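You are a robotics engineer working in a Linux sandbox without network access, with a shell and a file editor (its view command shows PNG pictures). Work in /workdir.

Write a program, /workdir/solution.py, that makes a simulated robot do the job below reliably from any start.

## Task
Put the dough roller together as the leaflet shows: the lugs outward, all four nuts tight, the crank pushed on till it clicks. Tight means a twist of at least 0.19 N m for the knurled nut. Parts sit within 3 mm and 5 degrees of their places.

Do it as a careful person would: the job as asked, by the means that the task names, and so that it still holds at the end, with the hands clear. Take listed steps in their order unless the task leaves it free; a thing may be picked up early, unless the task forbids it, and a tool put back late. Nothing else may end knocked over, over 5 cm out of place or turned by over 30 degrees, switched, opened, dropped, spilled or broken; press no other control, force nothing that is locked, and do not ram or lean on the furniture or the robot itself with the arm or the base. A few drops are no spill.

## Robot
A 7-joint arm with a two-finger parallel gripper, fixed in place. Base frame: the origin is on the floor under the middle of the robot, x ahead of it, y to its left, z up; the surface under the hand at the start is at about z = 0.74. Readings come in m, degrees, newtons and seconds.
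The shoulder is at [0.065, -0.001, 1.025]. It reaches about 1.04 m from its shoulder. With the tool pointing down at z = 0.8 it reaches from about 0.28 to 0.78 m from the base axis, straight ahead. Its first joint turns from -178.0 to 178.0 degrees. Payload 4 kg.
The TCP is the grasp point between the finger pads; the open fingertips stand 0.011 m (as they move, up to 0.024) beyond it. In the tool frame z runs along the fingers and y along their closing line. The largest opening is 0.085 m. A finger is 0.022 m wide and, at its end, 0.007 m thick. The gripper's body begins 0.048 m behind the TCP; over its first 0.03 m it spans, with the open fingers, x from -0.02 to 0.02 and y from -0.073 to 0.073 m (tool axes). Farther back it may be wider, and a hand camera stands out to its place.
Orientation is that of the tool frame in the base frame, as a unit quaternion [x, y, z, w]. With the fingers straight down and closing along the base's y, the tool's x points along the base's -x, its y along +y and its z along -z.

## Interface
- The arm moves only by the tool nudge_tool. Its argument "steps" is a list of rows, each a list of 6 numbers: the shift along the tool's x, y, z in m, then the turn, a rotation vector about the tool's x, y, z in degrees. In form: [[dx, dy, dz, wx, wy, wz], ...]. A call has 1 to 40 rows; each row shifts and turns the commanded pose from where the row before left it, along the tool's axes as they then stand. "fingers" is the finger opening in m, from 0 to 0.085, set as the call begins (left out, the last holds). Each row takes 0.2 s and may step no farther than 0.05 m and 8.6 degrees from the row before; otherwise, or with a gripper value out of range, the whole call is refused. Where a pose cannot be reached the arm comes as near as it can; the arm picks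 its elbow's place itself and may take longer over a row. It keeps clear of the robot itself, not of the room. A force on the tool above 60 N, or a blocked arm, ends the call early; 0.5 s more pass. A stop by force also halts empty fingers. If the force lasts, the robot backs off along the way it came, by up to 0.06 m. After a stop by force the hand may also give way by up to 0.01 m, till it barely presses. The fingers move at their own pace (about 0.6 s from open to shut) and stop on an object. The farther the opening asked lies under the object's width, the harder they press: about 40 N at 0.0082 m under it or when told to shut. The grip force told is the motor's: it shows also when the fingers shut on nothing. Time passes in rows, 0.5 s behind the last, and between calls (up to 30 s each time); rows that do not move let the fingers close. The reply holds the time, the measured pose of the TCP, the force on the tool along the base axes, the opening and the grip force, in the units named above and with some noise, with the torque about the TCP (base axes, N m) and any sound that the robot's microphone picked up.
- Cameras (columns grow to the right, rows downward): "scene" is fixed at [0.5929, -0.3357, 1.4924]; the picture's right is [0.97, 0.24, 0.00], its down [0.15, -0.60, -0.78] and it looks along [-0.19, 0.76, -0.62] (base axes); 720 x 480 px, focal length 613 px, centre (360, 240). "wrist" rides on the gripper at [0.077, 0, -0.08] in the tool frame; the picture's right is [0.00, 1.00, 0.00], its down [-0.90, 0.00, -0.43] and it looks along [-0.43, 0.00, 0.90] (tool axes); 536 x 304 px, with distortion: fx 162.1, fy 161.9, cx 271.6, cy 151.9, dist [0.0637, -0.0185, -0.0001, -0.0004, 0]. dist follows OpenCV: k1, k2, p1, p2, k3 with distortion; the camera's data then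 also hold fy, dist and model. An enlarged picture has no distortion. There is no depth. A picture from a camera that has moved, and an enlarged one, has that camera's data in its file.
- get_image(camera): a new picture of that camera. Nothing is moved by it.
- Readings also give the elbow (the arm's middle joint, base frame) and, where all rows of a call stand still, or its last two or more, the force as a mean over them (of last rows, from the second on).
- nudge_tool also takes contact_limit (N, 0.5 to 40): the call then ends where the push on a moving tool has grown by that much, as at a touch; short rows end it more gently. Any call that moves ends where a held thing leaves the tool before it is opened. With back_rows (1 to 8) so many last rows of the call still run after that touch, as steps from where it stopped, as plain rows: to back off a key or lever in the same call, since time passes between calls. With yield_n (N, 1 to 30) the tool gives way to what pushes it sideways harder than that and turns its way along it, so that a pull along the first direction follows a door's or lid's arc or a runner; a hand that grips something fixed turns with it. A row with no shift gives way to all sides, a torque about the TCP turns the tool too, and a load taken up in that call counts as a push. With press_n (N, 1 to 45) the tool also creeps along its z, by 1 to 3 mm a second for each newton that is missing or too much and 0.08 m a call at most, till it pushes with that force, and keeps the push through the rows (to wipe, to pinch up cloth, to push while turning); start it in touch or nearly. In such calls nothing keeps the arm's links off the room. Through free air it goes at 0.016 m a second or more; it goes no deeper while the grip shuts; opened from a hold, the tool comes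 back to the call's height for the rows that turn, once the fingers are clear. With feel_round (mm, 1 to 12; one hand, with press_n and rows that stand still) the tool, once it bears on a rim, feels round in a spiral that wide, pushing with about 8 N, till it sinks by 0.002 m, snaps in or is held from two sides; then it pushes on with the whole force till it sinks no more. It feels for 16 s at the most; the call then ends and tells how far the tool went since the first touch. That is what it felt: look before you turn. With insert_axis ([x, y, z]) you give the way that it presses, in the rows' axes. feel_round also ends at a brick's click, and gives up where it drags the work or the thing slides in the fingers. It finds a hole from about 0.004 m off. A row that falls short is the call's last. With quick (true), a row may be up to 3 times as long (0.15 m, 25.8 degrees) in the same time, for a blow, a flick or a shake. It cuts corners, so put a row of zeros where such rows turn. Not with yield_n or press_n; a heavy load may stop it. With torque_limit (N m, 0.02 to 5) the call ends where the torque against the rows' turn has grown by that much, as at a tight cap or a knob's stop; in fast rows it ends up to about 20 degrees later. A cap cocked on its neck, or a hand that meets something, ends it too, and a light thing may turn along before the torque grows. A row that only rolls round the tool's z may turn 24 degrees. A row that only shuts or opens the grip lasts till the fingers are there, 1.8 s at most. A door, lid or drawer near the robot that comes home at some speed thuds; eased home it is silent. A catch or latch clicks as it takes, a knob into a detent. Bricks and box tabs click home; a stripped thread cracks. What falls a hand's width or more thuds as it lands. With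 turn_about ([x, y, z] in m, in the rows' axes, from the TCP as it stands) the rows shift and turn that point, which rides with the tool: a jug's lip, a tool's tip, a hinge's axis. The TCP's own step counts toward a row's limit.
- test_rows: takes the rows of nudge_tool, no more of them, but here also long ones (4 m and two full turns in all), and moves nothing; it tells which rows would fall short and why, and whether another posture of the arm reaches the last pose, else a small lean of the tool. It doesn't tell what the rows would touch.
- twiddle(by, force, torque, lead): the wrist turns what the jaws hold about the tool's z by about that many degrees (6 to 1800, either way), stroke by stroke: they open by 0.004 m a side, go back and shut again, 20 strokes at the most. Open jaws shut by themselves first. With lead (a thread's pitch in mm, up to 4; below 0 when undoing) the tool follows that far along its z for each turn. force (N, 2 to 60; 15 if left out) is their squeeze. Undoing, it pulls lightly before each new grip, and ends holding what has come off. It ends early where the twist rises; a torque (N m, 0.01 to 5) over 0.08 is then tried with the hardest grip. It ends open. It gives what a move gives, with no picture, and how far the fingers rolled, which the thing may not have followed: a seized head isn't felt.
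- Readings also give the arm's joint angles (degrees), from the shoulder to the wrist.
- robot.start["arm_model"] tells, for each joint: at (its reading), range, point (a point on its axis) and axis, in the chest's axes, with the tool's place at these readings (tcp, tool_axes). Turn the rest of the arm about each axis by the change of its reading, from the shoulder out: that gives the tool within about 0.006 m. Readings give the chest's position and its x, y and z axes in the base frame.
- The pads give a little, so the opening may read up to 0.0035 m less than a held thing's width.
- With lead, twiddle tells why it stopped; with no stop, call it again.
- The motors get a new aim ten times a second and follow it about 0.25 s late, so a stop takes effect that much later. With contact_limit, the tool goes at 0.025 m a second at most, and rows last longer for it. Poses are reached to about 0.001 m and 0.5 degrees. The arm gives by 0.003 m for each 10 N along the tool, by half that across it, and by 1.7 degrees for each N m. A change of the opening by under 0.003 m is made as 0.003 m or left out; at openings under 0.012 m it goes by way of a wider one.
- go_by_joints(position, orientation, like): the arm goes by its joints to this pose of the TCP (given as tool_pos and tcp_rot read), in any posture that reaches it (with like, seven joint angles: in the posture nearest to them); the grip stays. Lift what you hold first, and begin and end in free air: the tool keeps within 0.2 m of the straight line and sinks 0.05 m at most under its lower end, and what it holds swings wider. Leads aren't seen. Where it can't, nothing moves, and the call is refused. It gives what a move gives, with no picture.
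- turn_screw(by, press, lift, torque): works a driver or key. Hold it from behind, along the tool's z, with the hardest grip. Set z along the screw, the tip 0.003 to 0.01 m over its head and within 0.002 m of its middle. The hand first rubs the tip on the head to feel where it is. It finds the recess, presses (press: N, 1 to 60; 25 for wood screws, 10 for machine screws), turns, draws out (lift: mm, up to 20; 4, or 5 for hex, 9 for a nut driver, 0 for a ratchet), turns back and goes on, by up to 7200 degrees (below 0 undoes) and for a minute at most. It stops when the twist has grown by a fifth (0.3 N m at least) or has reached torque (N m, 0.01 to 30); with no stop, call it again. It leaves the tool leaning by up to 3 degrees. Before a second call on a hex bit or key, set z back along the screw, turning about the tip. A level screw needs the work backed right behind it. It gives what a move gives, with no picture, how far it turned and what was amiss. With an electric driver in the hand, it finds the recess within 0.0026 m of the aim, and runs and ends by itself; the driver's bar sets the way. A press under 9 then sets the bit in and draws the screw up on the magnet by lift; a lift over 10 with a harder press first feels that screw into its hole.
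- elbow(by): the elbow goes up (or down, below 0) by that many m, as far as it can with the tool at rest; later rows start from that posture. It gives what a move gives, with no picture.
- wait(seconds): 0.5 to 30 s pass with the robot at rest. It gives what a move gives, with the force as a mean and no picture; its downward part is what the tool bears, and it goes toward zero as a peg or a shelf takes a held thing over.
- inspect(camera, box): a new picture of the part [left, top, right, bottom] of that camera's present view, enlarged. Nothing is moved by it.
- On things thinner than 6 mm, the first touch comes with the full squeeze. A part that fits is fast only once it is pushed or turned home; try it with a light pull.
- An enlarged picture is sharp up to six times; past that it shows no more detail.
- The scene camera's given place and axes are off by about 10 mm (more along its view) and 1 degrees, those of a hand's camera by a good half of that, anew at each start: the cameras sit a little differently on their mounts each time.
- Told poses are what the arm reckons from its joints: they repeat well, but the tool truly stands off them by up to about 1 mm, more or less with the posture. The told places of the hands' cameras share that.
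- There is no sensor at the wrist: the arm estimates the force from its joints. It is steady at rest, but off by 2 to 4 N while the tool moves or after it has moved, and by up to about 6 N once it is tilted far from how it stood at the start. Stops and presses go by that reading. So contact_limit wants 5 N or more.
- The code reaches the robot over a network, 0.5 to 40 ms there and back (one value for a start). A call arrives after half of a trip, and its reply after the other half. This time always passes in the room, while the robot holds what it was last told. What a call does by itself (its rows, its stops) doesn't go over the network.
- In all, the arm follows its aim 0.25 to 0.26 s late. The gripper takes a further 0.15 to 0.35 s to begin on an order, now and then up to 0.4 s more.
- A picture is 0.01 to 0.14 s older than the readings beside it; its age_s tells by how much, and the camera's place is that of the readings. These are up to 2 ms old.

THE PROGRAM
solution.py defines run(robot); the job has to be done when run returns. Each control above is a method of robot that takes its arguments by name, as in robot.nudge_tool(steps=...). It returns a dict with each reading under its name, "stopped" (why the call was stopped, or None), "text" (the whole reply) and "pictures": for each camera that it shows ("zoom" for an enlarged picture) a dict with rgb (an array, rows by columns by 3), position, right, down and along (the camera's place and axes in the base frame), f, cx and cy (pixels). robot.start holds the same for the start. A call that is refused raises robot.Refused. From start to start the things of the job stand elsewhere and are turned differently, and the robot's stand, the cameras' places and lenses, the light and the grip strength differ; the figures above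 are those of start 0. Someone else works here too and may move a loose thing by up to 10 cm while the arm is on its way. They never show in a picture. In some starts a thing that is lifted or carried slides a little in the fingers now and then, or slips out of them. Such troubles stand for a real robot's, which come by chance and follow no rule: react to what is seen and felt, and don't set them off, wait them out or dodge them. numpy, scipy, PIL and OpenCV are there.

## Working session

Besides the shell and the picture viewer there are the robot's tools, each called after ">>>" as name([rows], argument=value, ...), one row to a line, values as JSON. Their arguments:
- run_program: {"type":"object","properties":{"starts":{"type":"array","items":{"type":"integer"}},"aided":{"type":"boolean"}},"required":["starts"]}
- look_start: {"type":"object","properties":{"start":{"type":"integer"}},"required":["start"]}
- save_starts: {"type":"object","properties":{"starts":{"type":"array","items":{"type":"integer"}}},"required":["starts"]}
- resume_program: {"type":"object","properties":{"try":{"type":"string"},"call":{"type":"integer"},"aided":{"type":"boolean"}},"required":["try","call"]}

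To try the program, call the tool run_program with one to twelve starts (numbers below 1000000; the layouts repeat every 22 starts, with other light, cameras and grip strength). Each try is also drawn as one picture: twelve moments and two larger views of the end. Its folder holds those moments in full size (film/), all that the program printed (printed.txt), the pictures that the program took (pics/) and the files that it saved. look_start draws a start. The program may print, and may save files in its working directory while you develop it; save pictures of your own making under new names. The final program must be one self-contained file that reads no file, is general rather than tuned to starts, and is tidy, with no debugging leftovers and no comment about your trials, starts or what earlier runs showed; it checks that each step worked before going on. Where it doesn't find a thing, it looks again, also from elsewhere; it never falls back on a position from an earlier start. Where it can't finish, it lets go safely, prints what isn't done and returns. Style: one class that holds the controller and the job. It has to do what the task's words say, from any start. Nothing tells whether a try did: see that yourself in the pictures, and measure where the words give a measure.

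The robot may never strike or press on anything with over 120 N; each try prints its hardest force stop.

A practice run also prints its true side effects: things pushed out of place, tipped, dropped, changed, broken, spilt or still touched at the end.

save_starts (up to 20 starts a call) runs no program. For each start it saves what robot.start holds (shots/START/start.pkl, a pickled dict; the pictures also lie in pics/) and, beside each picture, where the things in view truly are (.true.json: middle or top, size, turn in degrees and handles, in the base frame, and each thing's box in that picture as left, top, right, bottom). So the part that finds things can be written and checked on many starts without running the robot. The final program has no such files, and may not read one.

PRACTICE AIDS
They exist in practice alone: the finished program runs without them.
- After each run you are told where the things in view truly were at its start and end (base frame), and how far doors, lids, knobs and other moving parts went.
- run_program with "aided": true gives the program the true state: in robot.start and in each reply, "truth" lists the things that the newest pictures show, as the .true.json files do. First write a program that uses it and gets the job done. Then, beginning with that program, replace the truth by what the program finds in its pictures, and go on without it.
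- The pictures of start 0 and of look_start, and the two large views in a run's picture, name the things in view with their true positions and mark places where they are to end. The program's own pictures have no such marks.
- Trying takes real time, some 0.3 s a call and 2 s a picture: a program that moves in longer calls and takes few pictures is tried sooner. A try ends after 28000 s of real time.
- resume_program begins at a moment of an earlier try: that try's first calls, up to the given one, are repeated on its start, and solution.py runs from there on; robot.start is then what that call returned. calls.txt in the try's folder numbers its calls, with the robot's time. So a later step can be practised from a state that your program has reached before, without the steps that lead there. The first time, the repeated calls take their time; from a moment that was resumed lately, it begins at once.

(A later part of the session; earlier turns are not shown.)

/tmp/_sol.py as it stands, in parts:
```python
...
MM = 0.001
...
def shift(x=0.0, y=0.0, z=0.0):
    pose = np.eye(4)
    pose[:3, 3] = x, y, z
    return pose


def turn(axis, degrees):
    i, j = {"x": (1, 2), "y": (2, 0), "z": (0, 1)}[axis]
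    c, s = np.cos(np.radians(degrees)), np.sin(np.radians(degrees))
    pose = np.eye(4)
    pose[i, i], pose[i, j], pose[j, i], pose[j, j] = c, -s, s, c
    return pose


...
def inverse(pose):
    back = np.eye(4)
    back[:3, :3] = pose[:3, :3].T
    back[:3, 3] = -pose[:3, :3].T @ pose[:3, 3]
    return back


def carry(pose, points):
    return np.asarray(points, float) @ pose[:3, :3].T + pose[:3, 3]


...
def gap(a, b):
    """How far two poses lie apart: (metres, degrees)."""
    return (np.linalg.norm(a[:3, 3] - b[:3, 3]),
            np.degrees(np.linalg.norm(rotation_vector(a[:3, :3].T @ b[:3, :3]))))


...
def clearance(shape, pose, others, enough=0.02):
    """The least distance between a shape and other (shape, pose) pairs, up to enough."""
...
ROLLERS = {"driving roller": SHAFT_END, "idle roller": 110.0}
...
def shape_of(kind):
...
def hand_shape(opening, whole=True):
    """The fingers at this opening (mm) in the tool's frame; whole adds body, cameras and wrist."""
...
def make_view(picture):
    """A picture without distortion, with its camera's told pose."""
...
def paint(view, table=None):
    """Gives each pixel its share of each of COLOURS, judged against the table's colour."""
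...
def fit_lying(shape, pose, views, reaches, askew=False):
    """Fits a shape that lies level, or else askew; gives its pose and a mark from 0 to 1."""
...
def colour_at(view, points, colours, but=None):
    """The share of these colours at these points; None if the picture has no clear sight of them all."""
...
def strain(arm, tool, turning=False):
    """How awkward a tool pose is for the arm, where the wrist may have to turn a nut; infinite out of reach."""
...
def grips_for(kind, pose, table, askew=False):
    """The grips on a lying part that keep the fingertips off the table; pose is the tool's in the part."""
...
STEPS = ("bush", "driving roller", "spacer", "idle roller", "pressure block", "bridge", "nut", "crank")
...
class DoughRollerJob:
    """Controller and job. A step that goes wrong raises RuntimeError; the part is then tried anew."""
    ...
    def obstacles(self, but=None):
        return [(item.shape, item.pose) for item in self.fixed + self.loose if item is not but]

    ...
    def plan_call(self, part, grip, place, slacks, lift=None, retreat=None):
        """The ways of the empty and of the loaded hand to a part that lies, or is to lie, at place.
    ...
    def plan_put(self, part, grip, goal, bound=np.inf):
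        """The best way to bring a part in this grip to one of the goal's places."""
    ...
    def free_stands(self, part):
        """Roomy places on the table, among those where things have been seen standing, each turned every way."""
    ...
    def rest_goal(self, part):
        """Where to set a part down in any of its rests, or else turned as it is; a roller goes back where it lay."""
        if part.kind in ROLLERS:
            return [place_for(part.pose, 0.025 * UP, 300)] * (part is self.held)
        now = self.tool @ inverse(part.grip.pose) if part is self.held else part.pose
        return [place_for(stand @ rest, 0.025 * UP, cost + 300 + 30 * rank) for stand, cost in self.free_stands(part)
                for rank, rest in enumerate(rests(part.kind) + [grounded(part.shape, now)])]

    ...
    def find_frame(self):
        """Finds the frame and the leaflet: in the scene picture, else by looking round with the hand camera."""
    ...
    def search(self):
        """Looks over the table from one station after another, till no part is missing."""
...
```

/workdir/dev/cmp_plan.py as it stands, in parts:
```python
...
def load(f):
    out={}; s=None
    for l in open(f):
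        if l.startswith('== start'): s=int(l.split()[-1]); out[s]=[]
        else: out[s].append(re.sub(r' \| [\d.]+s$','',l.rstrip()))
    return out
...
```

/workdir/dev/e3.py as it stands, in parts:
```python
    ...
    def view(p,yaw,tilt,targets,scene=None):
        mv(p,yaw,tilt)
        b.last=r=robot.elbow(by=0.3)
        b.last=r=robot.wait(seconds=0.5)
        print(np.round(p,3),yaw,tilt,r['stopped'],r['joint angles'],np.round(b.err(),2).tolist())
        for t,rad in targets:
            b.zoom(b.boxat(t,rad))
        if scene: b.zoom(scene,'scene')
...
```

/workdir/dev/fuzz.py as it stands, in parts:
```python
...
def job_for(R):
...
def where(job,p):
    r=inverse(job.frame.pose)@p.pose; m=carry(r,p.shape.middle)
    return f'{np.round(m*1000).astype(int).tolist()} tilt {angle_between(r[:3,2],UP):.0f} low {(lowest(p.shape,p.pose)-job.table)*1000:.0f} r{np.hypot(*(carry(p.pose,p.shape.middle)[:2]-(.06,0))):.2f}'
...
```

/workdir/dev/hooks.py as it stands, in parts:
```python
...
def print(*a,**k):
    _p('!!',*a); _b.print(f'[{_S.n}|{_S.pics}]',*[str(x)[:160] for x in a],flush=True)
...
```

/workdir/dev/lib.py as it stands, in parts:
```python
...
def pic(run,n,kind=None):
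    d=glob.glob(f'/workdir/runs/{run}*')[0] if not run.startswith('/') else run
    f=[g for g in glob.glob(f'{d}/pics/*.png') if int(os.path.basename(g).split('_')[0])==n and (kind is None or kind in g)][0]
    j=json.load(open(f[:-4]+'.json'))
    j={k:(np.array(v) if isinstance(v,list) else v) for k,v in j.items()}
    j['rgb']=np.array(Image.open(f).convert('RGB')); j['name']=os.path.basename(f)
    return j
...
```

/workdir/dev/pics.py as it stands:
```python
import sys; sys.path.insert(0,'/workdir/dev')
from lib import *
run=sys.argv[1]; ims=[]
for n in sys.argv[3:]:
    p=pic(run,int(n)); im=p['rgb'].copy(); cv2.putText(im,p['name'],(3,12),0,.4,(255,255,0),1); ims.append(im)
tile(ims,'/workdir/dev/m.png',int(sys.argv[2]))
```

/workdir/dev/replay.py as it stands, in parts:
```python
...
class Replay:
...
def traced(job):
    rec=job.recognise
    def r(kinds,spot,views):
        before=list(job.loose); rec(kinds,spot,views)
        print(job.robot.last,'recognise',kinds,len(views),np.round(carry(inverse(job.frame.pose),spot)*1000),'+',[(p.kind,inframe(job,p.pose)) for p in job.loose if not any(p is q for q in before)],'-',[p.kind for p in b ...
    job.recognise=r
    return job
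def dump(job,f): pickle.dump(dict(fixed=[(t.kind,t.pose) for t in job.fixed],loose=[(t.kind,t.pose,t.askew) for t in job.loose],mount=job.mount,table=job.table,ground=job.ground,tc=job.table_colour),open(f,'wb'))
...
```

View /workdir/dev/m.png

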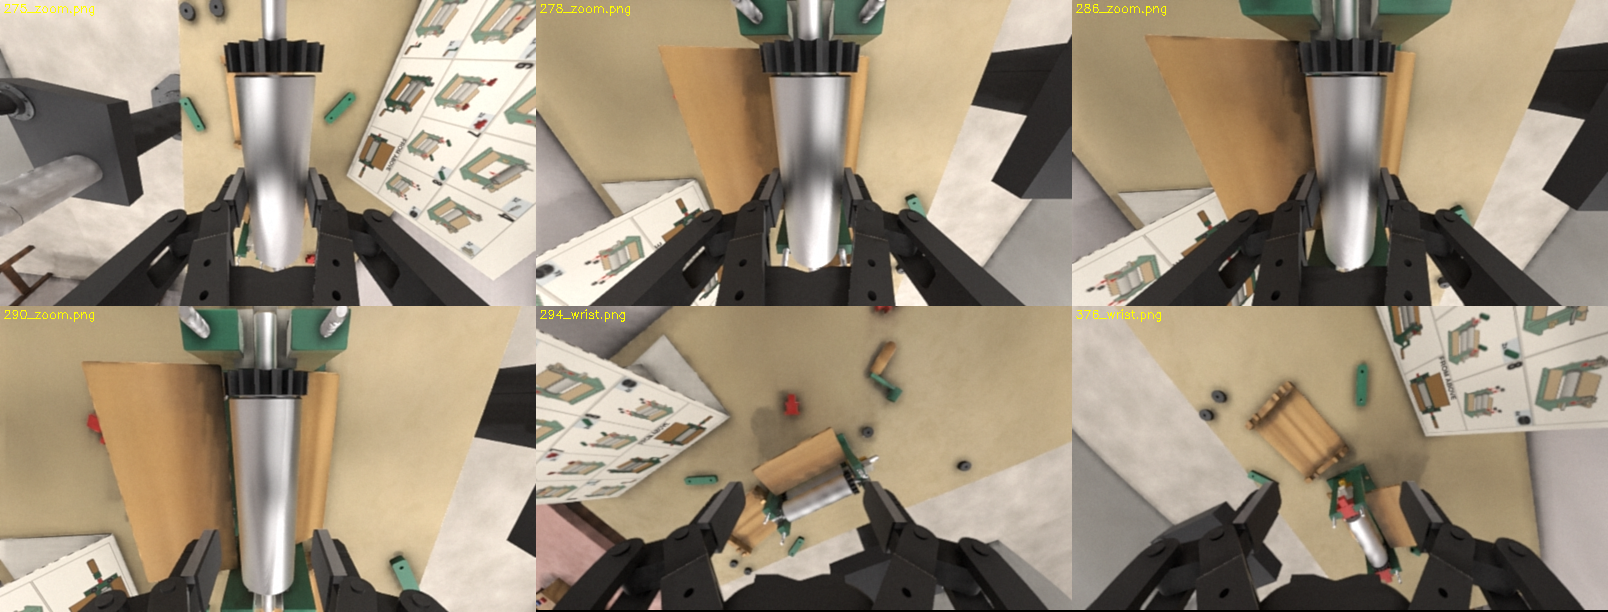

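```bash
cd /workdir
ls runs/020_start1003/pics | grep png | sed -n 1,46p | tr '\n' ' '; grep -c . dev/fuzz/a.txt; grep -E "FAIL" dev/fuzz/a.txt | sort -k2,2 -s | cut -c1-140
```

```text
000_scene.png 000_wrist.png 001_scene.png 005_wrist.png 007_zoom.png 011_zoom.png 017_zoom.png 023_zoom.png 029_zoom.png 035_zoom.png 042_wrist.png 043_zoom.png 044_zoom.png 045_zoom.png 046_zoom.png 047_zoom.png 048_zoom.png 049_zoom.png 050_zoom.png 051_zoom.png 052_zoom.png 057_wrist.png 058_zoom.png 059_zoom.png 060_zoom.png 061_zoom.png 062_zoom.png 063_zoom.png 068_wrist.png 069_zoom.png 074_wrist.png 075_zoom.png 076_zoom.png 077_zoom.png 078_zoom.png 079_zoom.png 080_zoom.png 081_zoom.png 086_wrist.png 087_zoom.png 088_zoom.png 092_zoom.png 099_zoom.png 103_zoom.png 115_zoom.png 121_wrist.png 888
0:43 bridge FAIL [-144, 50, 6] tilt 0 low -0 r0.64  6s
18:36 bridge FAIL [-86, 9, 171] tilt 77 low 150 r0.70  3s
2:45 bridge FAIL [31, 27, 116] tilt 25 low 106 r0.46  5s
18:38 bridge FAIL [-73, -165, 11] tilt 90 low -0 r0.56 stage12/0 5s
2:47 bridge FAIL [7, 29, 116] tilt 65 low 103 r0.46  3s
4:36 bridge FAIL [-176, -1, 11] tilt 90 low -0 r0.57 stage12/0 4s
4:37 bridge FAIL [-400, -104, 11] tilt 90 low -0 r0.63 stage12/0 4s
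8:33 bridge FAIL [-108, -3, 167] tilt 89 low 155 r0.49 stage12/8 4s
8:34 bridge FAIL [-104, -7, 168] tilt 42 low 156 r0.49  5s
5:34 bridge FAIL [-136, -15, 14] tilt 13 low -0 r0.55  5s
5:37 bridge FAIL [-225, -18, 6] tilt 0 low -0 r0.58  6s
10:38 bridge FAIL [-34, -97, 6] tilt 0 low -0 r0.46  11s
7:44 bridge FAIL [73, 11, 160] tilt 41 low 137 r0.55  6s
12:36 bridge FAIL [-87, 1, 172] tilt 81 low 158 r0.50  3s
9:40 bridge FAIL [-191, -30, 11] tilt 90 low -0 r0.61 stage12/1 7s
9:41 bridge FAIL [-73, 30, 148] tilt 57 low 109 r0.56 stage22/12 8s
9:45 bridge FAIL [162, -112, 11] tilt 90 low -0 r0.30 stage12/0 8s
9:46 bridge FAIL [44, -212, 11] tilt 90 low -0 r0.31 stage12/0 7s
0:1 bush FAIL [-34, 39, 28] tilt 90 low 10 r0.60  3s
18:4 bush FAIL [24, 80, 10] tilt 180 low -0 r0.70  3s
18:5 bush FAIL [40, 36, 20] tilt 0 low 10 r0.65  3s
4:0 bush FAIL [-27, -28, 20] tilt 0 low 10 r0.49  4s
6:8 bush FAIL [132, -41, 10] tilt 180 low -0 r0.54  6s
8:0 bush FAIL [-44, 238, 18] tilt 90 low -0 r0.73  2s
8:2 bush FAIL [164, -88, 10] tilt 180 low -0 r0.46 stage44/252 3s
8:6 bush FAIL [159, -77, 10] tilt 180 low -0 r0.47  6s
5:1 bush FAIL [-119, 63, 18] tilt 90 low -0 r0.62 stage20/5 3s
10:2 bush FAIL [-26, -7, 32] tilt 90 low 10 r0.53  6s
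10:6 bush FAIL [-58, 4, 20] tilt 0 low 10 r0.51  5s
9:0 bush FAIL [310, 131, 10] tilt 180 low -0 r0.51 stage44/227 3s
9:2 bush FAIL [-25, -40, 20] tilt 180 low 10 r0.47  3s
3:61 crank FAIL [166, 96, 36] tilt 90 low -0 r0.59 stage12/1 6s
0:12 driving roller FAIL [-46, 1, 121] tilt 67 low 10 r0.56  18s
2:12 driving roller FAIL [-245, -4, 49] tilt 10 low 6 r0.52  15s
4:10 driving roller FAIL [19, 6, 96] tilt 0 low 71 r0.51  11s
3:15 driving roller FAIL [25, 3, 99] tilt 2 low 71 r0.51  11s
8:8 driving roller FAIL [20, 5, 96] tilt 125 low 71 r0.50  10s
2:28 idle roller FAIL [-179, -114, 23] tilt 45 low -0 r0.39  23s
0:46 nut FAIL [-61, -159, 8] tilt 180 low -0 r0.42  13s
0:47 nut FAIL [-19, -169, 8] tilt 180 low -0 r0.39  12s
0:58 nut FAIL [-12, 29, 113] tilt 159 low 101 r0.59  3s
2:54 nut FAIL [-60, 34, 119] tilt 104 low 105 r0.48  5s
18:46 nut FAIL [-54, 31, 119] tilt 92 low 106 r0.69  9s
18:49 nut FAIL [-57, -203, 8] tilt 180 low -0 r0.52 stage26/222 3s
18:54 nut FAIL [150, 60, 8] tilt 180 low -0 r0.63 stage26/0 stage26/223 6s
18:59 nut FAIL [182, -97, 8] tilt 180 low -0 r0.47 stage26/223 3s
18:60 nut FAIL [181, 22, 13] tilt 90 low -0 r0.58 stage26/0 4s
4:43 nut FAIL [-75, 46, 117] tilt 166 low 106 r0.57  5s
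4:53 nut FAIL [-1, 43, 116] tilt 166 low 105 r0.55  5s
1:62 nut FAIL [65, 28, 112] tilt 148 low 99 r0.53  3s
6:53 nut FAIL [-221, -12, 13] tilt 90 low -0 r0.49  2s
6:61 nut FAIL [70, 28, 112] tilt 154 low 100 r0.57  4s
3:56 nut FAIL [211, 53, 13] tilt 90 low -0 r0.55  6s
3:57 nut FAIL [109, -174, 8] tilt 180 low -0 r0.32  11s
5:40 nut FAIL [-56, 32, 119] tilt 104 low 104 r0.57  3s
5:50 nut FAIL [-236, -218, 8] tilt 180 low -0 r0.42  7s
10:46 nut FAIL [-119, 75, 8] tilt 180 low -0 r0.53 stage26/0 stage26/224 7s
10:49 nut FAIL [211, -79, 8] tilt 180 low -0 r0.68 stage26/236 3s
7:49 nut FAIL [-26, 32, 119] tilt 103 low 104 r0.51  3s
10:61 nut FAIL [12, 33, 119] tilt 98 low 105 r0.58  4s
10:67 nut FAIL [121, 10, 13] tilt 90 low -0 r0.65  3s
7:60 nut FAIL [61, 40, 118] tilt 52 low 106 r0.56  13s
7:63 nut FAIL [-10, 31, 116] tilt 12 low 106 r0.52  12s
12:45 nut FAIL [11, 32, 119] tilt 104 low 104 r0.53  6s
12:53 nut FAIL [47, 28, 113] tilt 91 low 100 r0.53  3s
12:61 nut FAIL [-40, 30, 118] tilt 80 low 105 r0.53  3s
9:52 nut FAIL [-11, 33, 119] tilt 97 low 105 r0.52  4s
9:53 nut FAIL [129, 65, 8] tilt 180 low -0 r0.48 stage26/0 stage26/248 6s
0:31 pressure block FAIL [0, 39, 117] tilt 14 low 103 r0.59  6s
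0:35 pressure block FAIL [58, 47, 130] tilt 98 low 107 r0.60  6s
3:32 pressure block FAIL [46, 77, 15] tilt 164 low -0 r0.58  2s
7:35 pressure block FAIL [-60, 40, 127] tilt 103 low 106 r0.51  2s
9:29 pressure block FAIL [29, -145, 22] tilt 90 low -0 r0.36 stage36/0 2s
9:30 pressure block FAIL [25, -174, 10] tilt 180 low -0 r0.35 stage44/228 2s
18:19 spacer FAIL [99, 97, 18] tilt 90 low -0 r0.68  3s
10:18 spacer FAIL [50, 21, 124] tilt 67 low 98 r0.60  6s
```

>>> save_starts(starts=[1003,1001,1005,20,21])

```text
shots/1003: start.pkl, pics/000_scene.true.json, pics/000_wrist.true.json
shots/1001: start.pkl, pics/000_scene.true.json, pics/000_wrist.true.json
shots/1005: start.pkl, pics/000_scene.true.json, pics/000_wrist.true.json
shots/20: start.pkl, pics/000_scene.true.json, pics/000_wrist.true.json
shots/21: start.pkl, pics/000_scene.true.json, pics/000_wrist.true.json
```

```bash
cd /workdir; cat > dev/r1003.py <<'EOF'
from replay import *
job=traced(DoughRollerJob(Replay('020_start1003')))
job.find_frame(); job.search(); print('unfound',job.unfound,job.robot.last)
dump(job,'/tmp/j1003a.pkl')
EOF
cd dev; time python3 r1003.py; python3 pics.py 020_start1003 3 42 43 44 45 46 153 154 155 156 157 161 185 186 187 265 269
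```

```text
043_zoom.png recognise ('driving roller', 'idle roller') 1 [-660.   15.   15.] + [] - []
044_zoom.png recognise ('spacer',) 1 [-89. 165.  15.] + [('spacer', '[-93.0, 158.0, 0.0] yaw 146 tilt 0')] - []
045_zoom.png recognise ('spacer',) 1 [-340. -130.   15.] + [] - []
046_zoom.png recognise ('spacer',) 1 [-361.  -37.   15.] + [] - []
047_zoom.png recognise ('bridge', 'crank') 1 [-292.  130.   15.] + [('bridge', '[-292.0, 133.0, 0.0] yaw 64 tilt 0')] - []
048_zoom.png recognise ('bridge', 'crank') 1 [-194. -215.   15.] + [('bridge', '[-192.0, -216.0, 0.0] yaw -58 tilt 0')] - []
049_zoom.png recognise ('pressure block',) 1 [ 36. 184.  15.] + [('pressure block', '[32.0, 175.0, 0.0] yaw 61 tilt 0')] - []
050_zoom.png recognise ('nut',) 1 [-318. -120.   15.] + [] - []
051_zoom.png recognise ('nut',) 1 [-342.  -32.   15.] + [] - []
052_zoom.png recognise ('nut',) 1 [-666. -104.   15.] + [] - []
058_zoom.png recognise ('spacer',) 1 [124. 155.  15.] + [('spacer', '[130.0, 152.0, 0.0] yaw -62 tilt 0')] - []
059_zoom.png recognise ('bridge', 'crank') 1 [245. 100.  15.] + [('crank', '[239.0, 77.0, 12.0] yaw 32 tilt 0')] - []
060_zoom.png recognise ('bush',) 1 [  42. -175.   15.] + [('bush', '[39.0, -170.0, 0.0] yaw -75 tilt 0')] - []
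061_zoom.png recognise ('bush',) 1 [278.   5.  15.] + [('bush', '[272.0, 5.0, -0.0] yaw 1 tilt 0')] - []
062_zoom.png recognise ('pressure block',) 1 [292. 249.  15.] + [('pressure block', '[299.0, 251.0, 0.0] yaw 180 tilt 0')] - []
063_zoom.png recognise ('nut',) 1 [168.  31.  15.] + [('nut', '[167.0, 32.0, 0.0] yaw 91 tilt 0')] - []
069_zoom.png recognise ('driving roller', 'idle roller') 1 [-164.  359.   15.] + [] - []
076_zoom.png recognise ('driving roller', 'idle roller') 1 [-247.  -92.   15.] + [('driving roller', '[-242.0, -99.0, 34.0] yaw 14 tilt 0')] - []
078_zoom.png recognise ('driving roller', 'idle roller') 1 [-280.   -0.   15.] + [('idle roller', '[-264.0, -12.0, 34.0] yaw -166 tilt 0')] - []
079_zoom.png recognise ('nut',) 1 [ 348. -177.   15.] + [('nut', '[348.0, -177.0, 0.0] yaw 90 tilt 0')] - []
080_zoom.png recognise ('nut',) 1 [-393. -225.   15.] + [('nut', '[-395.0, -225.0, 0.0] yaw 91 tilt 0')] - []
081_zoom.png recognise ('nut',) 1 [-412. -171.   15.] + [('nut', '[-414.0, -170.0, -0.0] yaw 89 tilt 0')] - []
unfound set() 081_zoom.png
real	0m6.252s
user	0m7.560s
sys	0m0.168s
```

View /workdir/dev/m.png

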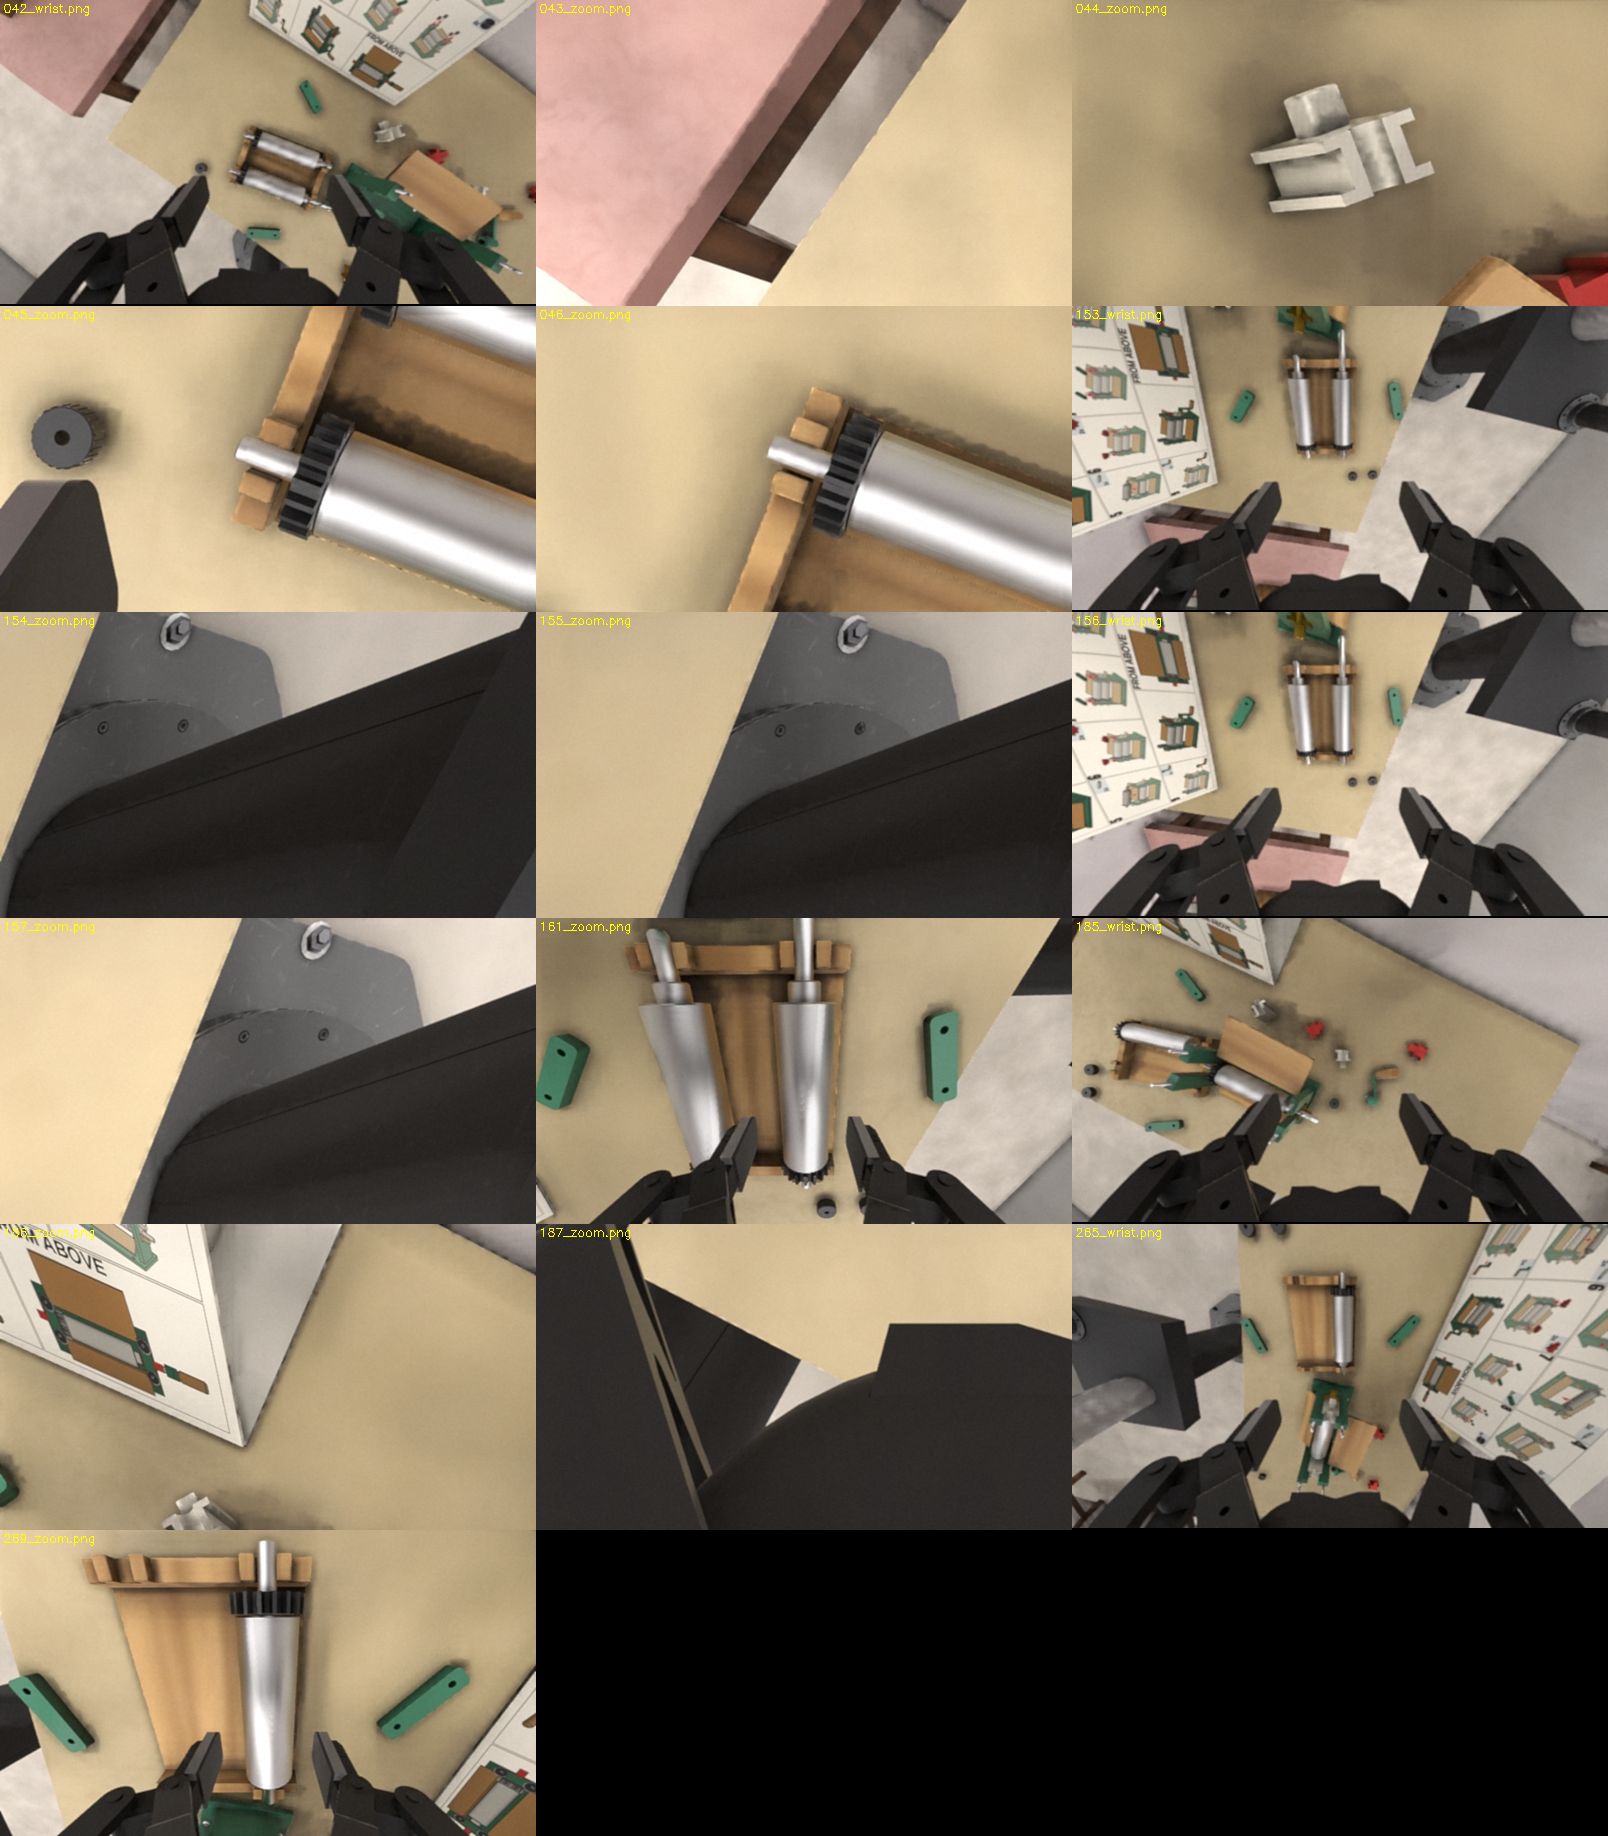

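```bash
cd /workdir; cat > dev/alike.py <<'EOF'
from replay import *
def alike(kind):
    sh=shape_of(kind)
    return turn('z',180) if kind in ROLLERS else shift(z=sh.high[2])@turn('x',180) if kind in ('bush','pressure block','nut') else None
def views_of(d):
    S=pickle.load(open(d+'/states.pkl','rb'))
    P=sorted(glob.glob(d+'/pics/*.png'),key=lambda f:int(os.path.basename(f).split('_')[0])); P=[f for f in P if not os.path.basename(f).startswith('000_')]
    for k,st in S.items():
        def mk(k=k,st=st):
            v=paint(make_view(pic(d,int(os.path.basename(P[k-1]).split('_')[0]))),st['table_colour']); v.pose=st['pose']; v.tool=st['tool']
            v.hand=(hand_shape(st['opening'],False),st['tool']); return v
        yield k,st,mk,os.path.basename(P[k-1])
if __name__=='__main__':
  R={}
  for d in sorted(glob.glob('/workdir/runs/01[6-9]_*')):
    for k,st,mk,name in views_of(d):
        if st.get('call',[0])[0]=='lying': mode='lying'; kind,pose=st['call'][1]
        elif st['held'] and 'zoom' in name: mode='held'; kind=st['held'][0]; pose=st['tool']@inverse(st['held'][1])
        else: continue
        A=alike(kind)
        if A is None: continue
        v=mk(); sh=shape_of(kind); v.blockers=[v.hand]+[(shape_of(a),b) for a,b in st['fixed']+st['loose'] if not (a==kind and gap(b,pose)[0]<.002)]
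        m=[fit_lying(sh,p,[v],np.array([3,2,1,0.6])*MM,mode=='held')[1] for p in (pose,pose@A)]
        R.setdefault((kind,mode),[]).append((round(m[0]-m[1],2),round(m[0],2),d[-11:]+':'+name[:4]))
  for key,L in R.items():
    L.sort(); print(key,len(L),'median',L[len(L)//2][:2],'worst',L[:5])
EOF
cd dev; time python3 alike.py
```

```text
Traceback (most recent call last):
  File "/workdir/dev/alike.py", line 16, in <module>
    for k,st,mk,name in views_of(d):
                        ~~~~~~~~^^^
  File "/workdir/dev/alike.py", line 6, in views_of
    S=pickle.load(open(d+'/states.pkl','rb'))
                  ~~~~^^^^^^^^^^^^^^^^^^^^^^
FileNotFoundError: [Errno 2] No such file or directory: '/workdir/runs/016_start2/states.pkl'

real	0m0.329s
user	0m0.494s
sys	0m0.036s
```

```bash
cd /workdir/dev; sed -i "s#glob.glob('/workdir/runs/01\[6-9\]_\*')#glob.glob('/workdir/runs/01[7-9]_*')#" alike.py; ls ../runs/01[7-9]_*/states.pkl | wc -l;  ls -d ../runs/01[7-9]_* | wc -l; time python3 alike.py
```

```text
18
18
('bush', 'lying') 70 median (0.15, 0.81) worst [(-0.02, 0.15, '019_start19:118_'), (0.11, 0.76, '019_start18:135_'), (0.12, 0.75, '/019_start6:147_'), (0.12, 0.75, '019_start18:211_'), (0.13, 0.76, '017_start18:1243')]
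('bush', 'held') 103 median (0.13, 0.73) worst [(0.05, 0.54, '017_start18:688_'), (0.07, 0.71, '017_start18:1351'), (0.08, 0.68, '017_start18:1183'), (0.09, 0.7, '017_start18:1400'), (0.1, 0.72, '017_start11:088_')]
('driving roller', 'lying') 17 median (0.2, 0.69) worst [(0.13, 0.47, '018_start18:221_'), (0.13, 0.48, '019_start18:265_'), (0.17, 0.67, '019_start19:181_'), (0.18, 0.66, '/018_start9:217_'), (0.19, 0.68, '/018_start8:154_')]
('driving roller', 'held') 58 median (0.18, 0.65) worst [(0.06, 0.74, '/017_start9:262_'), (0.09, 0.5, '017_start11:154_'), (0.09, 0.57, '/017_start9:268_'), (0.09, 0.6, '019_start16:188_'), (0.09, 0.69, '019_start16:177_')]
('idle roller', 'lying') 17 median (0.17, 0.72) worst [(-0.16, 0.42, '/017_start9:372_'), (0.14, 0.66, '017_start10:242_'), (0.14, 0.67, '/019_start6:302_'), (0.15, 0.69, '/017_start2:347_'), (0.15, 0.74, '018_start14:300_')]
('idle roller', 'held') 55 median (0.15, 0.65) worst [(-0.05, 0.54, '/017_start9:379_'), (-0.01, 0.62, '/017_start9:390_'), (-0.0, 0.65, '/017_start9:384_'), (-0.0, 0.66, '/017_start9:386_'), (-0.0, 0.67, '/018_start9:334_')]
('pressure block', 'lying') 48 median (0.16, 0.78) worst [(0.02, 0.34, '018_start13:351_'), (0.04, 0.28, '018_start13:315_'), (0.08, 0.58, '/017_start9:486_'), (0.13, 0.84, '/017_start8:291_'), (0.13, 0.86, '/018_start8:317_')]
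('pressure block', 'held') 83 median (0.11, 0.79) worst [(0.06, 0.73, '017_start11:281_'), (0.08, 0.7, '017_start10:325_'), (0.08, 0.7, '019_start17:396_'), (0.08, 0.71, '/017_start9:533_'), (0.08, 0.74, '/018_start8:295_')]
('nut', 'lying') 95 median (0.15, 0.63) worst [(-0.02, 0.61, '019_start17:612_'), (0.07, 0.51, '/017_start9:792_'), (0.08, 0.25, '019_start18:683_'), (0.08, 0.53, '/017_start9:716_'), (0.09, 0.26, '019_start18:714_')]
('nut', 'held') 156 median (0.15, 0.36) worst [(0.03, 0.33, '/017_start9:760_'), (0.04, 0.33, '/018_start9:595_'), (0.05, 0.33, '018_start18:494_'), (0.05, 0.35, '019_start16:434_'), (0.06, 0.32, '017_start11:412_')]
real	0m32.146s
user	0m32.002s
sys	0m0.429s
```

```bash
cd /workdir; cat > dev/alike2.py <<'EOF'
from alike import *
def gear(pose,view):
    eye=carry(inverse(pose),view.pose[:3,3]); a=np.arctan2(eye[2],eye[1])+np.linspace(-0.9,0.9,9)
    return colour_at(view,carry(pose,np.array([(x,21*np.cos(t),21*np.sin(t)) for x in (-79,-75) for t in a])*MM),('black',))
R={}
for d in sorted(glob.glob('/workdir/runs/01[7-9]_*')):
    L=list(views_of(d))
    for (k,st,mk,name),(_,nx,_,_) in zip(L,L[1:]):
        if len(nx['fixed'])>len(st['fixed']) and nx['fixed'][-1][0] in STEPS:
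            kind,pose=nx['fixed'][-1]; A=alike(kind)
            if A is None: continue
            v=mk(); sh=shape_of(kind); v.blockers=[v.hand]+[(shape_of(a),b) for a,b in st['fixed']+st['loose']]
            m=[fit_lying(sh,p,[v],np.array([2,1,0.6])*MM)[1] for p in (pose,pose@A)]
            g=[gear(p,v) for p in (pose,pose@A)] if kind in ROLLERS else []
            R.setdefault(kind,[]).append((round(m[0]-m[1],2),round(m[0],2),d[-11:]+':'+name[:4],[x if x is None else round(float(x),2) for x in g]))
for key,L in R.items():
    L.sort(); print(key,len(L),'median',L[len(L)//2][:2],'worst',L[:5] if key not in ROLLERS else L)
EOF
cd dev; time python3 alike2.py
```

```text
bush 35 median (0.2, 0.79) worst [(0.15, 0.69, '/018_start9:184_', []), (0.15, 0.7, '/019_start6:136_', []), (0.15, 0.78, '/018_start8:111_', []), (0.16, 0.75, '019_start15:243_', []), (0.17, 0.76, '017_start10:150_', [])]
driving roller 17 median (0.17, 0.56) worst [(0.09, 0.49, '/018_start9:253_', [0.78, 0.05]), (0.11, 0.56, '/019_start6:218_', [0.78, 0.14]), (0.13, 0.56, '018_start14:188_', [0.81, 0.05]), (0.15, 0.55, '017_start11:160_', [0.78, 0.02]), (0.15, 0.57, '017_start10:181_', [0.78, 0.01]), (0.16, 0.56, '/017_start8:171_', [0.78, 0.12]), (0.16, 0.59, '018_start13:184_', [0.77, 0.03]), (0.16, 0.68, '019_start15:270_', [0.83, 0.0]), (0.17, 0.56, '019_start17:190_', [0.74, 0.06]), (0.17, 0.56, '019_start19:201_', [0.93, 0.03]), (0.17, 0.58, '/018_start8:176_', [0.86, 0.05]), (0.17, 0.59, '019_start18:288_', [0.99, 0.05]), (0.17, 0.65, '/017_start2:285_', [0.84, 0.0]), (0.18, 0.59, '018_start12:174_', [0.68, 0.06]), (0.2, 0.61, '018_start18:240_', [0.98, 0.03]), (0.22, 0.61, '/017_start9:276_', [0.95, 0.0]), (0.22, 0.64, '019_start16:194_', [1.0, 0.1])]
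idle roller 17 median (0.15, 0.69) worst [(-0.12, 0.59, '/017_start9:394_', [0.32, 1.0]), (0.12, 0.72, '/017_start8:254_', [1.0, 0.05]), (0.12, 0.72, '018_start14:321_', [1.0, 0.01]), (0.13, 0.7, '019_start19:283_', [1.0, 0.01]), (0.13, 0.71, '018_start13:308_', [1.0, 0.01]), (0.14, 0.7, '/019_start6:320_', [1.0, 0.04]), (0.14, 0.73, '/018_start9:339_', [0.98, 0.28]), (0.15, 0.65, '/018_start8:280_', [1.0, 0.09]), (0.15, 0.69, '017_start10:260_', [1.0, 0.03]), (0.15, 0.72, '017_start11:239_', [1.0, 0.19]), (0.15, 0.74, '019_start18:377_', [1.0, 0.31]), (0.16, 0.74, '019_start16:280_', [1.0, 0.17]), (0.17, 0.74, '/017_start2:364_', [1.0, 0.17]), (0.17, 0.76, '018_start12:270_', [1.0, 0.13]), (0.17, 0.77, '018_start18:319_', [1.0, 0.18]), (0.18, 0.77, '019_start15:352_', [1.0, 0.21]), (0.18, 0.77, '019_start17:333_', [1.0, 0.11])]
pressure block 34 median (0.15, 0.89) worst [(0.11, 0.87, '019_start15:379_', []), (0.12, 0.84, '/017_start8:307_', []), (0.12, 0.86, '/017_start2:393_', []), (0.13, 0.8, '019_start16:335_', []), (0.13, 0.81, '/018_start9:409_', [])]
nut 64 median (0.21, 0.7) worst [(0.1, 0.47, '/017_start2:514_', []), (0.13, 0.59, '018_start18:655_', []), (0.15, 0.72, '019_start18:576_', []), (0.16, 0.63, '019_start19:491_', []), (0.16, 0.67, '/017_start9:785_', [])]
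real	0m8.112s
user	0m8.636s
sys	0m0.167s
```

```bash
cd /workdir; cat > dev/why.py <<'EOF'
import sys; cases=sys.argv[1:]; sys.argv=sys.argv[:1]
from fuzz import *
for c in cases:
    s,i=c.split(':'); R=pickle.load(open(f'dev/fuzz/{s}.pkl','rb'))[int(i)]; job,part=job_for(R); obs=job.obstacles(part)
    G=grips_for(part.kind,part.pose,job.table,True); reach=[g for g in G if strain(job.arm,part.pose@g.pose)<25]
    cl=np.array([clearance(hand_shape(round(g.width+6)),part.pose@g.pose,obs,.01) for g in reach]); o=np.argsort(-cl)
    good=[reach[k] for k in o if cl[k]>.001]
    calls=sum(bool(job.plan_call(part,g,part.pose,(6,))) for g in good[:30])
    goal=job.rest_goal(part); puts=sum(bool(job.plan_put(part,g,goal)) for g in good[:10])
    near=sorted((round(clearance(part.shape,part.pose,[(t.shape,t.pose)],.06)*1e3),t.kind) for t in job.fixed+job.loose if t is not part)[:2]
    print(c,part.kind,where(job,part),'| grips',len(G),'reach',len(reach),'clear',len(good),'best',round(cl.max()*1e3,1) if len(cl) else None,'calls',calls,'puts',puts,'stands',len(job.free_stands(part))//18,near,flush=True)
EOF
grep FAIL dev/fuzz/a.txt | grep -v stage | sort -k2,2 -s | cut -d' ' -f1 > /tmp/cases; export OMP_NUM_THREADS=1 OPENBLAS_NUM_THREADS=1; (python3 dev/why.py $(head -28 /tmp/cases) > /tmp/w1 &) ; python3 dev/why.py $(tail -n +29 /tmp/cases) > /tmp/w2; sleep 5; cat /tmp/w1 /tmp/w2
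```

```text
0:43 bridge [-144, 50, 6] tilt 0 low -0 r0.64 | grips 240 reach 153 clear 2 best 2.6 calls 0 puts 2 stands 5 [(19, 'frame'), (52, 'driving roller')]
18:36 bridge [-86, 9, 171] tilt 77 low 150 r0.70 | grips 50 reach 22 clear 12 best 4.4 calls 10 puts 10 stands 5 [(0, 'frame'), (0, 'idle roller')]
2:45 bridge [31, 27, 116] tilt 25 low 106 r0.46 | grips 250 reach 250 clear 0 best -2.6 calls 0 puts 0 stands 5 [(0, 'frame'), (0, 'idle roller')]
2:47 bridge [7, 29, 116] tilt 65 low 103 r0.46 | grips 50 reach 31 clear 0 best -0.0 calls 0 puts 0 stands 5 [(0, 'frame'), (0, 'idle roller')]
8:34 bridge [-104, -7, 168] tilt 42 low 156 r0.49 | grips 272 reach 133 clear 2 best 1.0 calls 0 puts 2 stands 5 [(0, 'frame'), (0, 'idle roller')]
5:34 bridge [-136, -15, 14] tilt 13 low -0 r0.55 | grips 239 reach 132 clear 0 best -0.2 calls 0 puts 0 stands 5 [(0, 'bridge'), (0, 'frame')]
5:37 bridge [-225, -18, 6] tilt 0 low -0 r0.58 | grips 240 reach 193 clear 0 best -5.7 calls 0 puts 0 stands 5 [(2, 'cradle'), (60, 'bridge')]
10:38 bridge [-34, -97, 6] tilt 0 low -0 r0.46 | grips 240 reach 195 clear 1 best 5.0 calls 0 puts 1 stands 5 [(20, 'frame'), (60, 'bridge')]
7:44 bridge [73, 11, 160] tilt 41 low 137 r0.55 | grips 240 reach 128 clear 0 best -1.4 calls 0 puts 0 stands 5 [(0, 'idle roller'), (0, 'pressure block')]
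12:36 bridge [-87, 1, 172] tilt 81 low 158 r0.50 | grips 52 reach 27 clear 25 best 6.6 calls 21 puts 10 stands 5 [(0, 'frame'), (0, 'idle roller')]
0:1 bush [-34, 39, 28] tilt 90 low 10 r0.60 | grips 103 reach 75 clear 0 best -5.1 calls 0 puts 0 stands 5 [(0, 'frame'), (60, 'bridge')]
18:4 bush [24, 80, 10] tilt 180 low -0 r0.70 | grips 192 reach 112 clear 0 best -4.9 calls 0 puts 0 stands 5 [(0, 'frame'), (37, 'nut')]
18:5 bush [40, 36, 20] tilt 0 low 10 r0.65 | grips 198 reach 133 clear 0 best -4.7 calls 0 puts 0 stands 5 [(0, 'frame'), (56, 'nut')]
4:0 bush [-27, -28, 20] tilt 0 low 10 r0.49 | grips 198 reach 159 clear 0 best -2.9 calls 0 puts 0 stands 5 [(0, 'frame'), (60, 'bridge')]
6:8 bush [132, -41, 10] tilt 180 low -0 r0.54 | grips 192 reach 170 clear 9 best 4.5 calls 9 puts 9 stands 5 [(0, 'frame'), (40, 'nut')]
8:0 bush [-44, 238, 18] tilt 90 low -0 r0.73 | grips 100 reach 48 clear 0 best -1.3 calls 0 puts 0 stands 5 [(17, 'leaflet'), (41, 'nut')]
8:6 bush [159, -77, 10] tilt 180 low -0 r0.47 | grips 192 reach 167 clear 14 best 4.5 calls 4 puts 10 stands 5 [(-1, 'spacer'), (26, 'frame')]
10:2 bush [-26, -7, 32] tilt 90 low 10 r0.53 | grips 208 reach 157 clear 12 best 1.5 calls 12 puts 10 stands 5 [(0, 'frame'), (51, 'spacer')]
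10:6 bush [-58, 4, 20] tilt 0 low 10 r0.51 | grips 198 reach 168 clear 0 best -5.2 calls 0 puts 0 stands 5 [(0, 'frame'), (40, 'bush')]
9:2 bush [-25, -40, 20] tilt 180 low 10 r0.47 | grips 200 reach 156 clear 0 best -2.6 calls 0 puts 0 stands 5 [(0, 'frame'), (27, 'bush')]
0:12 driving roller [-46, 1, 121] tilt 67 low 10 r0.56 | grips 1608 reach 1177 clear 327 best 10.0 calls 30 puts 0 stands 0 [(0, 'frame'), (20, 'bush')]
2:12 driving roller [-245, -4, 49] tilt 10 low 6 r0.52 | grips 1038 reach 754 clear 84 best 7.7 calls 15 puts 0 stands 0 [(0, 'cradle'), (0, 'idle roller')]
4:10 driving roller [19, 6, 96] tilt 0 low 71 r0.51 | grips 1018 reach 735 clear 27 best 5.7 calls 5 puts 0 stands 0 [(0, 'bush'), (0, 'bush')]
0:58 nut [-12, 29, 113] tilt 159 low 101 r0.59 | grips 616 reach 428 clear 0 best -0.0 calls 0 puts 0 stands 5 [(0, 'driving roller'), (0, 'frame')]
2:54 nut [-60, 34, 119] tilt 104 low 105 r0.48 | grips 338 reach 206 clear 0 best -0.4 calls 0 puts 0 stands 5 [(0, 'frame'), (1, 'idle roller')]
18:46 nut [-54, 31, 119] tilt 92 low 106 r0.69 | grips 296 reach 135 clear 0 best -0.4 calls 0 puts 0 stands 5 [(0, 'frame'), (0, 'idle roller')]
4:43 nut [-75, 46, 117] tilt 166 low 106 r0.57 | grips 622 reach 462 clear 0 best -0.1 calls 0 puts 0 stands 5 [(0, 'frame'), (9, 'idle roller')]
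4:53 nut [-1, 43, 116] tilt 166 low 105 r0.55 | grips 622 reach 461 clear 0 best -0.1 calls 0 puts 0 stands 5 [(0, 'frame'), (11, 'idle roller')]
1:62 nut [65, 28, 112] tilt 148 low 99 r0.53 | grips 604 reach 288 clear 0 best -0.0 calls 0 puts 0 stands 5 [(0, 'driving roller'), (0, 'frame')]
6:53 nut [-221, -12, 13] tilt 90 low -0 r0.49 | grips 186 reach 163 clear 0 best -0.2 calls 0 puts 0 stands 5 [(0, 'cradle'), (60, 'bridge')]
6:61 nut [70, 28, 112] tilt 154 low 100 r0.57 | grips 612 reach 411 clear 0 best -0.0 calls 0 puts 0 stands 5 [(0, 'driving roller'), (0, 'frame')]
3:56 nut [211, 53, 13] tilt 90 low -0 r0.55 | grips 184 reach 124 clear 0 best -1.6 calls 0 puts 0 stands 5 [(0, 'crank'), (60, 'bridge')]
3:57 nut [109, -174, 8] tilt 180 low -0 r0.32 | grips 576 reach 293 clear 261 best 10.0 calls 27 puts 10 stands 5 [(60, 'bridge'), (60, 'bridge')]
5:40 nut [-56, 32, 119] tilt 104 low 104 r0.57 | grips 338 reach 194 clear 0 best -0.4 calls 0 puts 0 stands 5 [(0, 'frame'), (0, 'idle roller')]
5:50 nut [-236, -218, 8] tilt 180 low -0 r0.42 | grips 576 reach 420 clear 403 best 10.0 calls 30 puts 10 stands 5 [(60, 'bridge'), (60, 'bridge')]
7:49 nut [-26, 32, 119] tilt 103 low 104 r0.51 | grips 298 reach 175 clear 0 best -0.1 calls 0 puts 0 stands 5 [(0, 'frame'), (0, 'idle roller')]
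10:61 nut [12, 33, 119] tilt 98 low 105 r0.58 | grips 296 reach 223 clear 0 best -0.1 calls 0 puts 0 stands 5 [(0, 'frame'), (0, 'idle roller')]
10:67 nut [121, 10, 13] tilt 90 low -0 r0.65 | grips 184 reach 98 clear 0 best -0.6 calls 0 puts 0 stands 5 [(0, 'frame'), (44, 'bush')]
7:60 nut [61, 40, 118] tilt 52 low 106 r0.56 | grips 476 reach 353 clear 2 best 1.3 calls 0 puts 2 stands 5 [(0, 'frame'), (11, 'idle roller')]
7:63 nut [-10, 31, 116] tilt 12 low 106 r0.52 | grips 620 reach 473 clear 0 best 0.6 calls 0 puts 0 stands 5 [(0, 'frame'), (0, 'idle roller')]
12:45 nut [11, 32, 119] tilt 104 low 104 r0.53 | grips 300 reach 180 clear 0 best 0.6 calls 0 puts 0 stands 5 [(0, 'frame'), (0, 'idle roller')]
12:53 nut [47, 28, 113] tilt 91 low 100 r0.53 | grips 338 reach 204 clear 0 best -0.6 calls 0 puts 0 stands 5 [(0, 'frame'), (0, 'idle roller')]
12:61 nut [-40, 30, 118] tilt 80 low 105 r0.53 | grips 298 reach 200 clear 0 best -0.5 calls 0 puts 0 stands 5 [(0, 'frame'), (0, 'idle roller')]
9:52 nut [-11, 33, 119] tilt 97 low 105 r0.52 | grips 338 reach 266 clear 0 best -0.0 calls 0 puts 0 stands 5 [(0, 'frame'), (0, 'idle roller')]
0:31 pressure block [0, 39, 117] tilt 14 low 103 r0.59 | grips 208 reach 177 clear 0 best -0.2 calls 0 puts 0 stands 5 [(0, 'frame'), (1, 'idle roller')]
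0:35 pressure block [58, 47, 130] tilt 98 low 107 r0.60 | grips 104 reach 78 clear 0 best -0.2 calls 0 puts 0 stands 5 [(0, 'frame'), (0, 'idle roller')]
3:32 pressure block [46, 77, 15] tilt 164 low -0 r0.58 | grips 170 reach 105 clear 0 best -4.2 calls 0 puts 0 stands 5 [(0, 'frame'), (37, 'driving roller')]
7:35 pressure block [-60, 40, 127] tilt 103 low 106 r0.51 | grips 104 reach 76 clear 0 best -0.7 calls 0 puts 0 stands 5 [(0, 'frame'), (0, 'idle roller')]
18:19 spacer [99, 97, 18] tilt 90 low -0 r0.68 | grips 100 reach 58 clear 0 best -0.6 calls 0 puts 0 stands 5 [(-1, 'nut'), (7, 'frame')]
10:18 spacer [50, 21, 124] tilt 67 low 98 r0.60 | grips 102 reach 29 clear 20 best 3.2 calls 17 puts 10 stands 5 [(0, 'driving roller'), (1, 'frame')]
```

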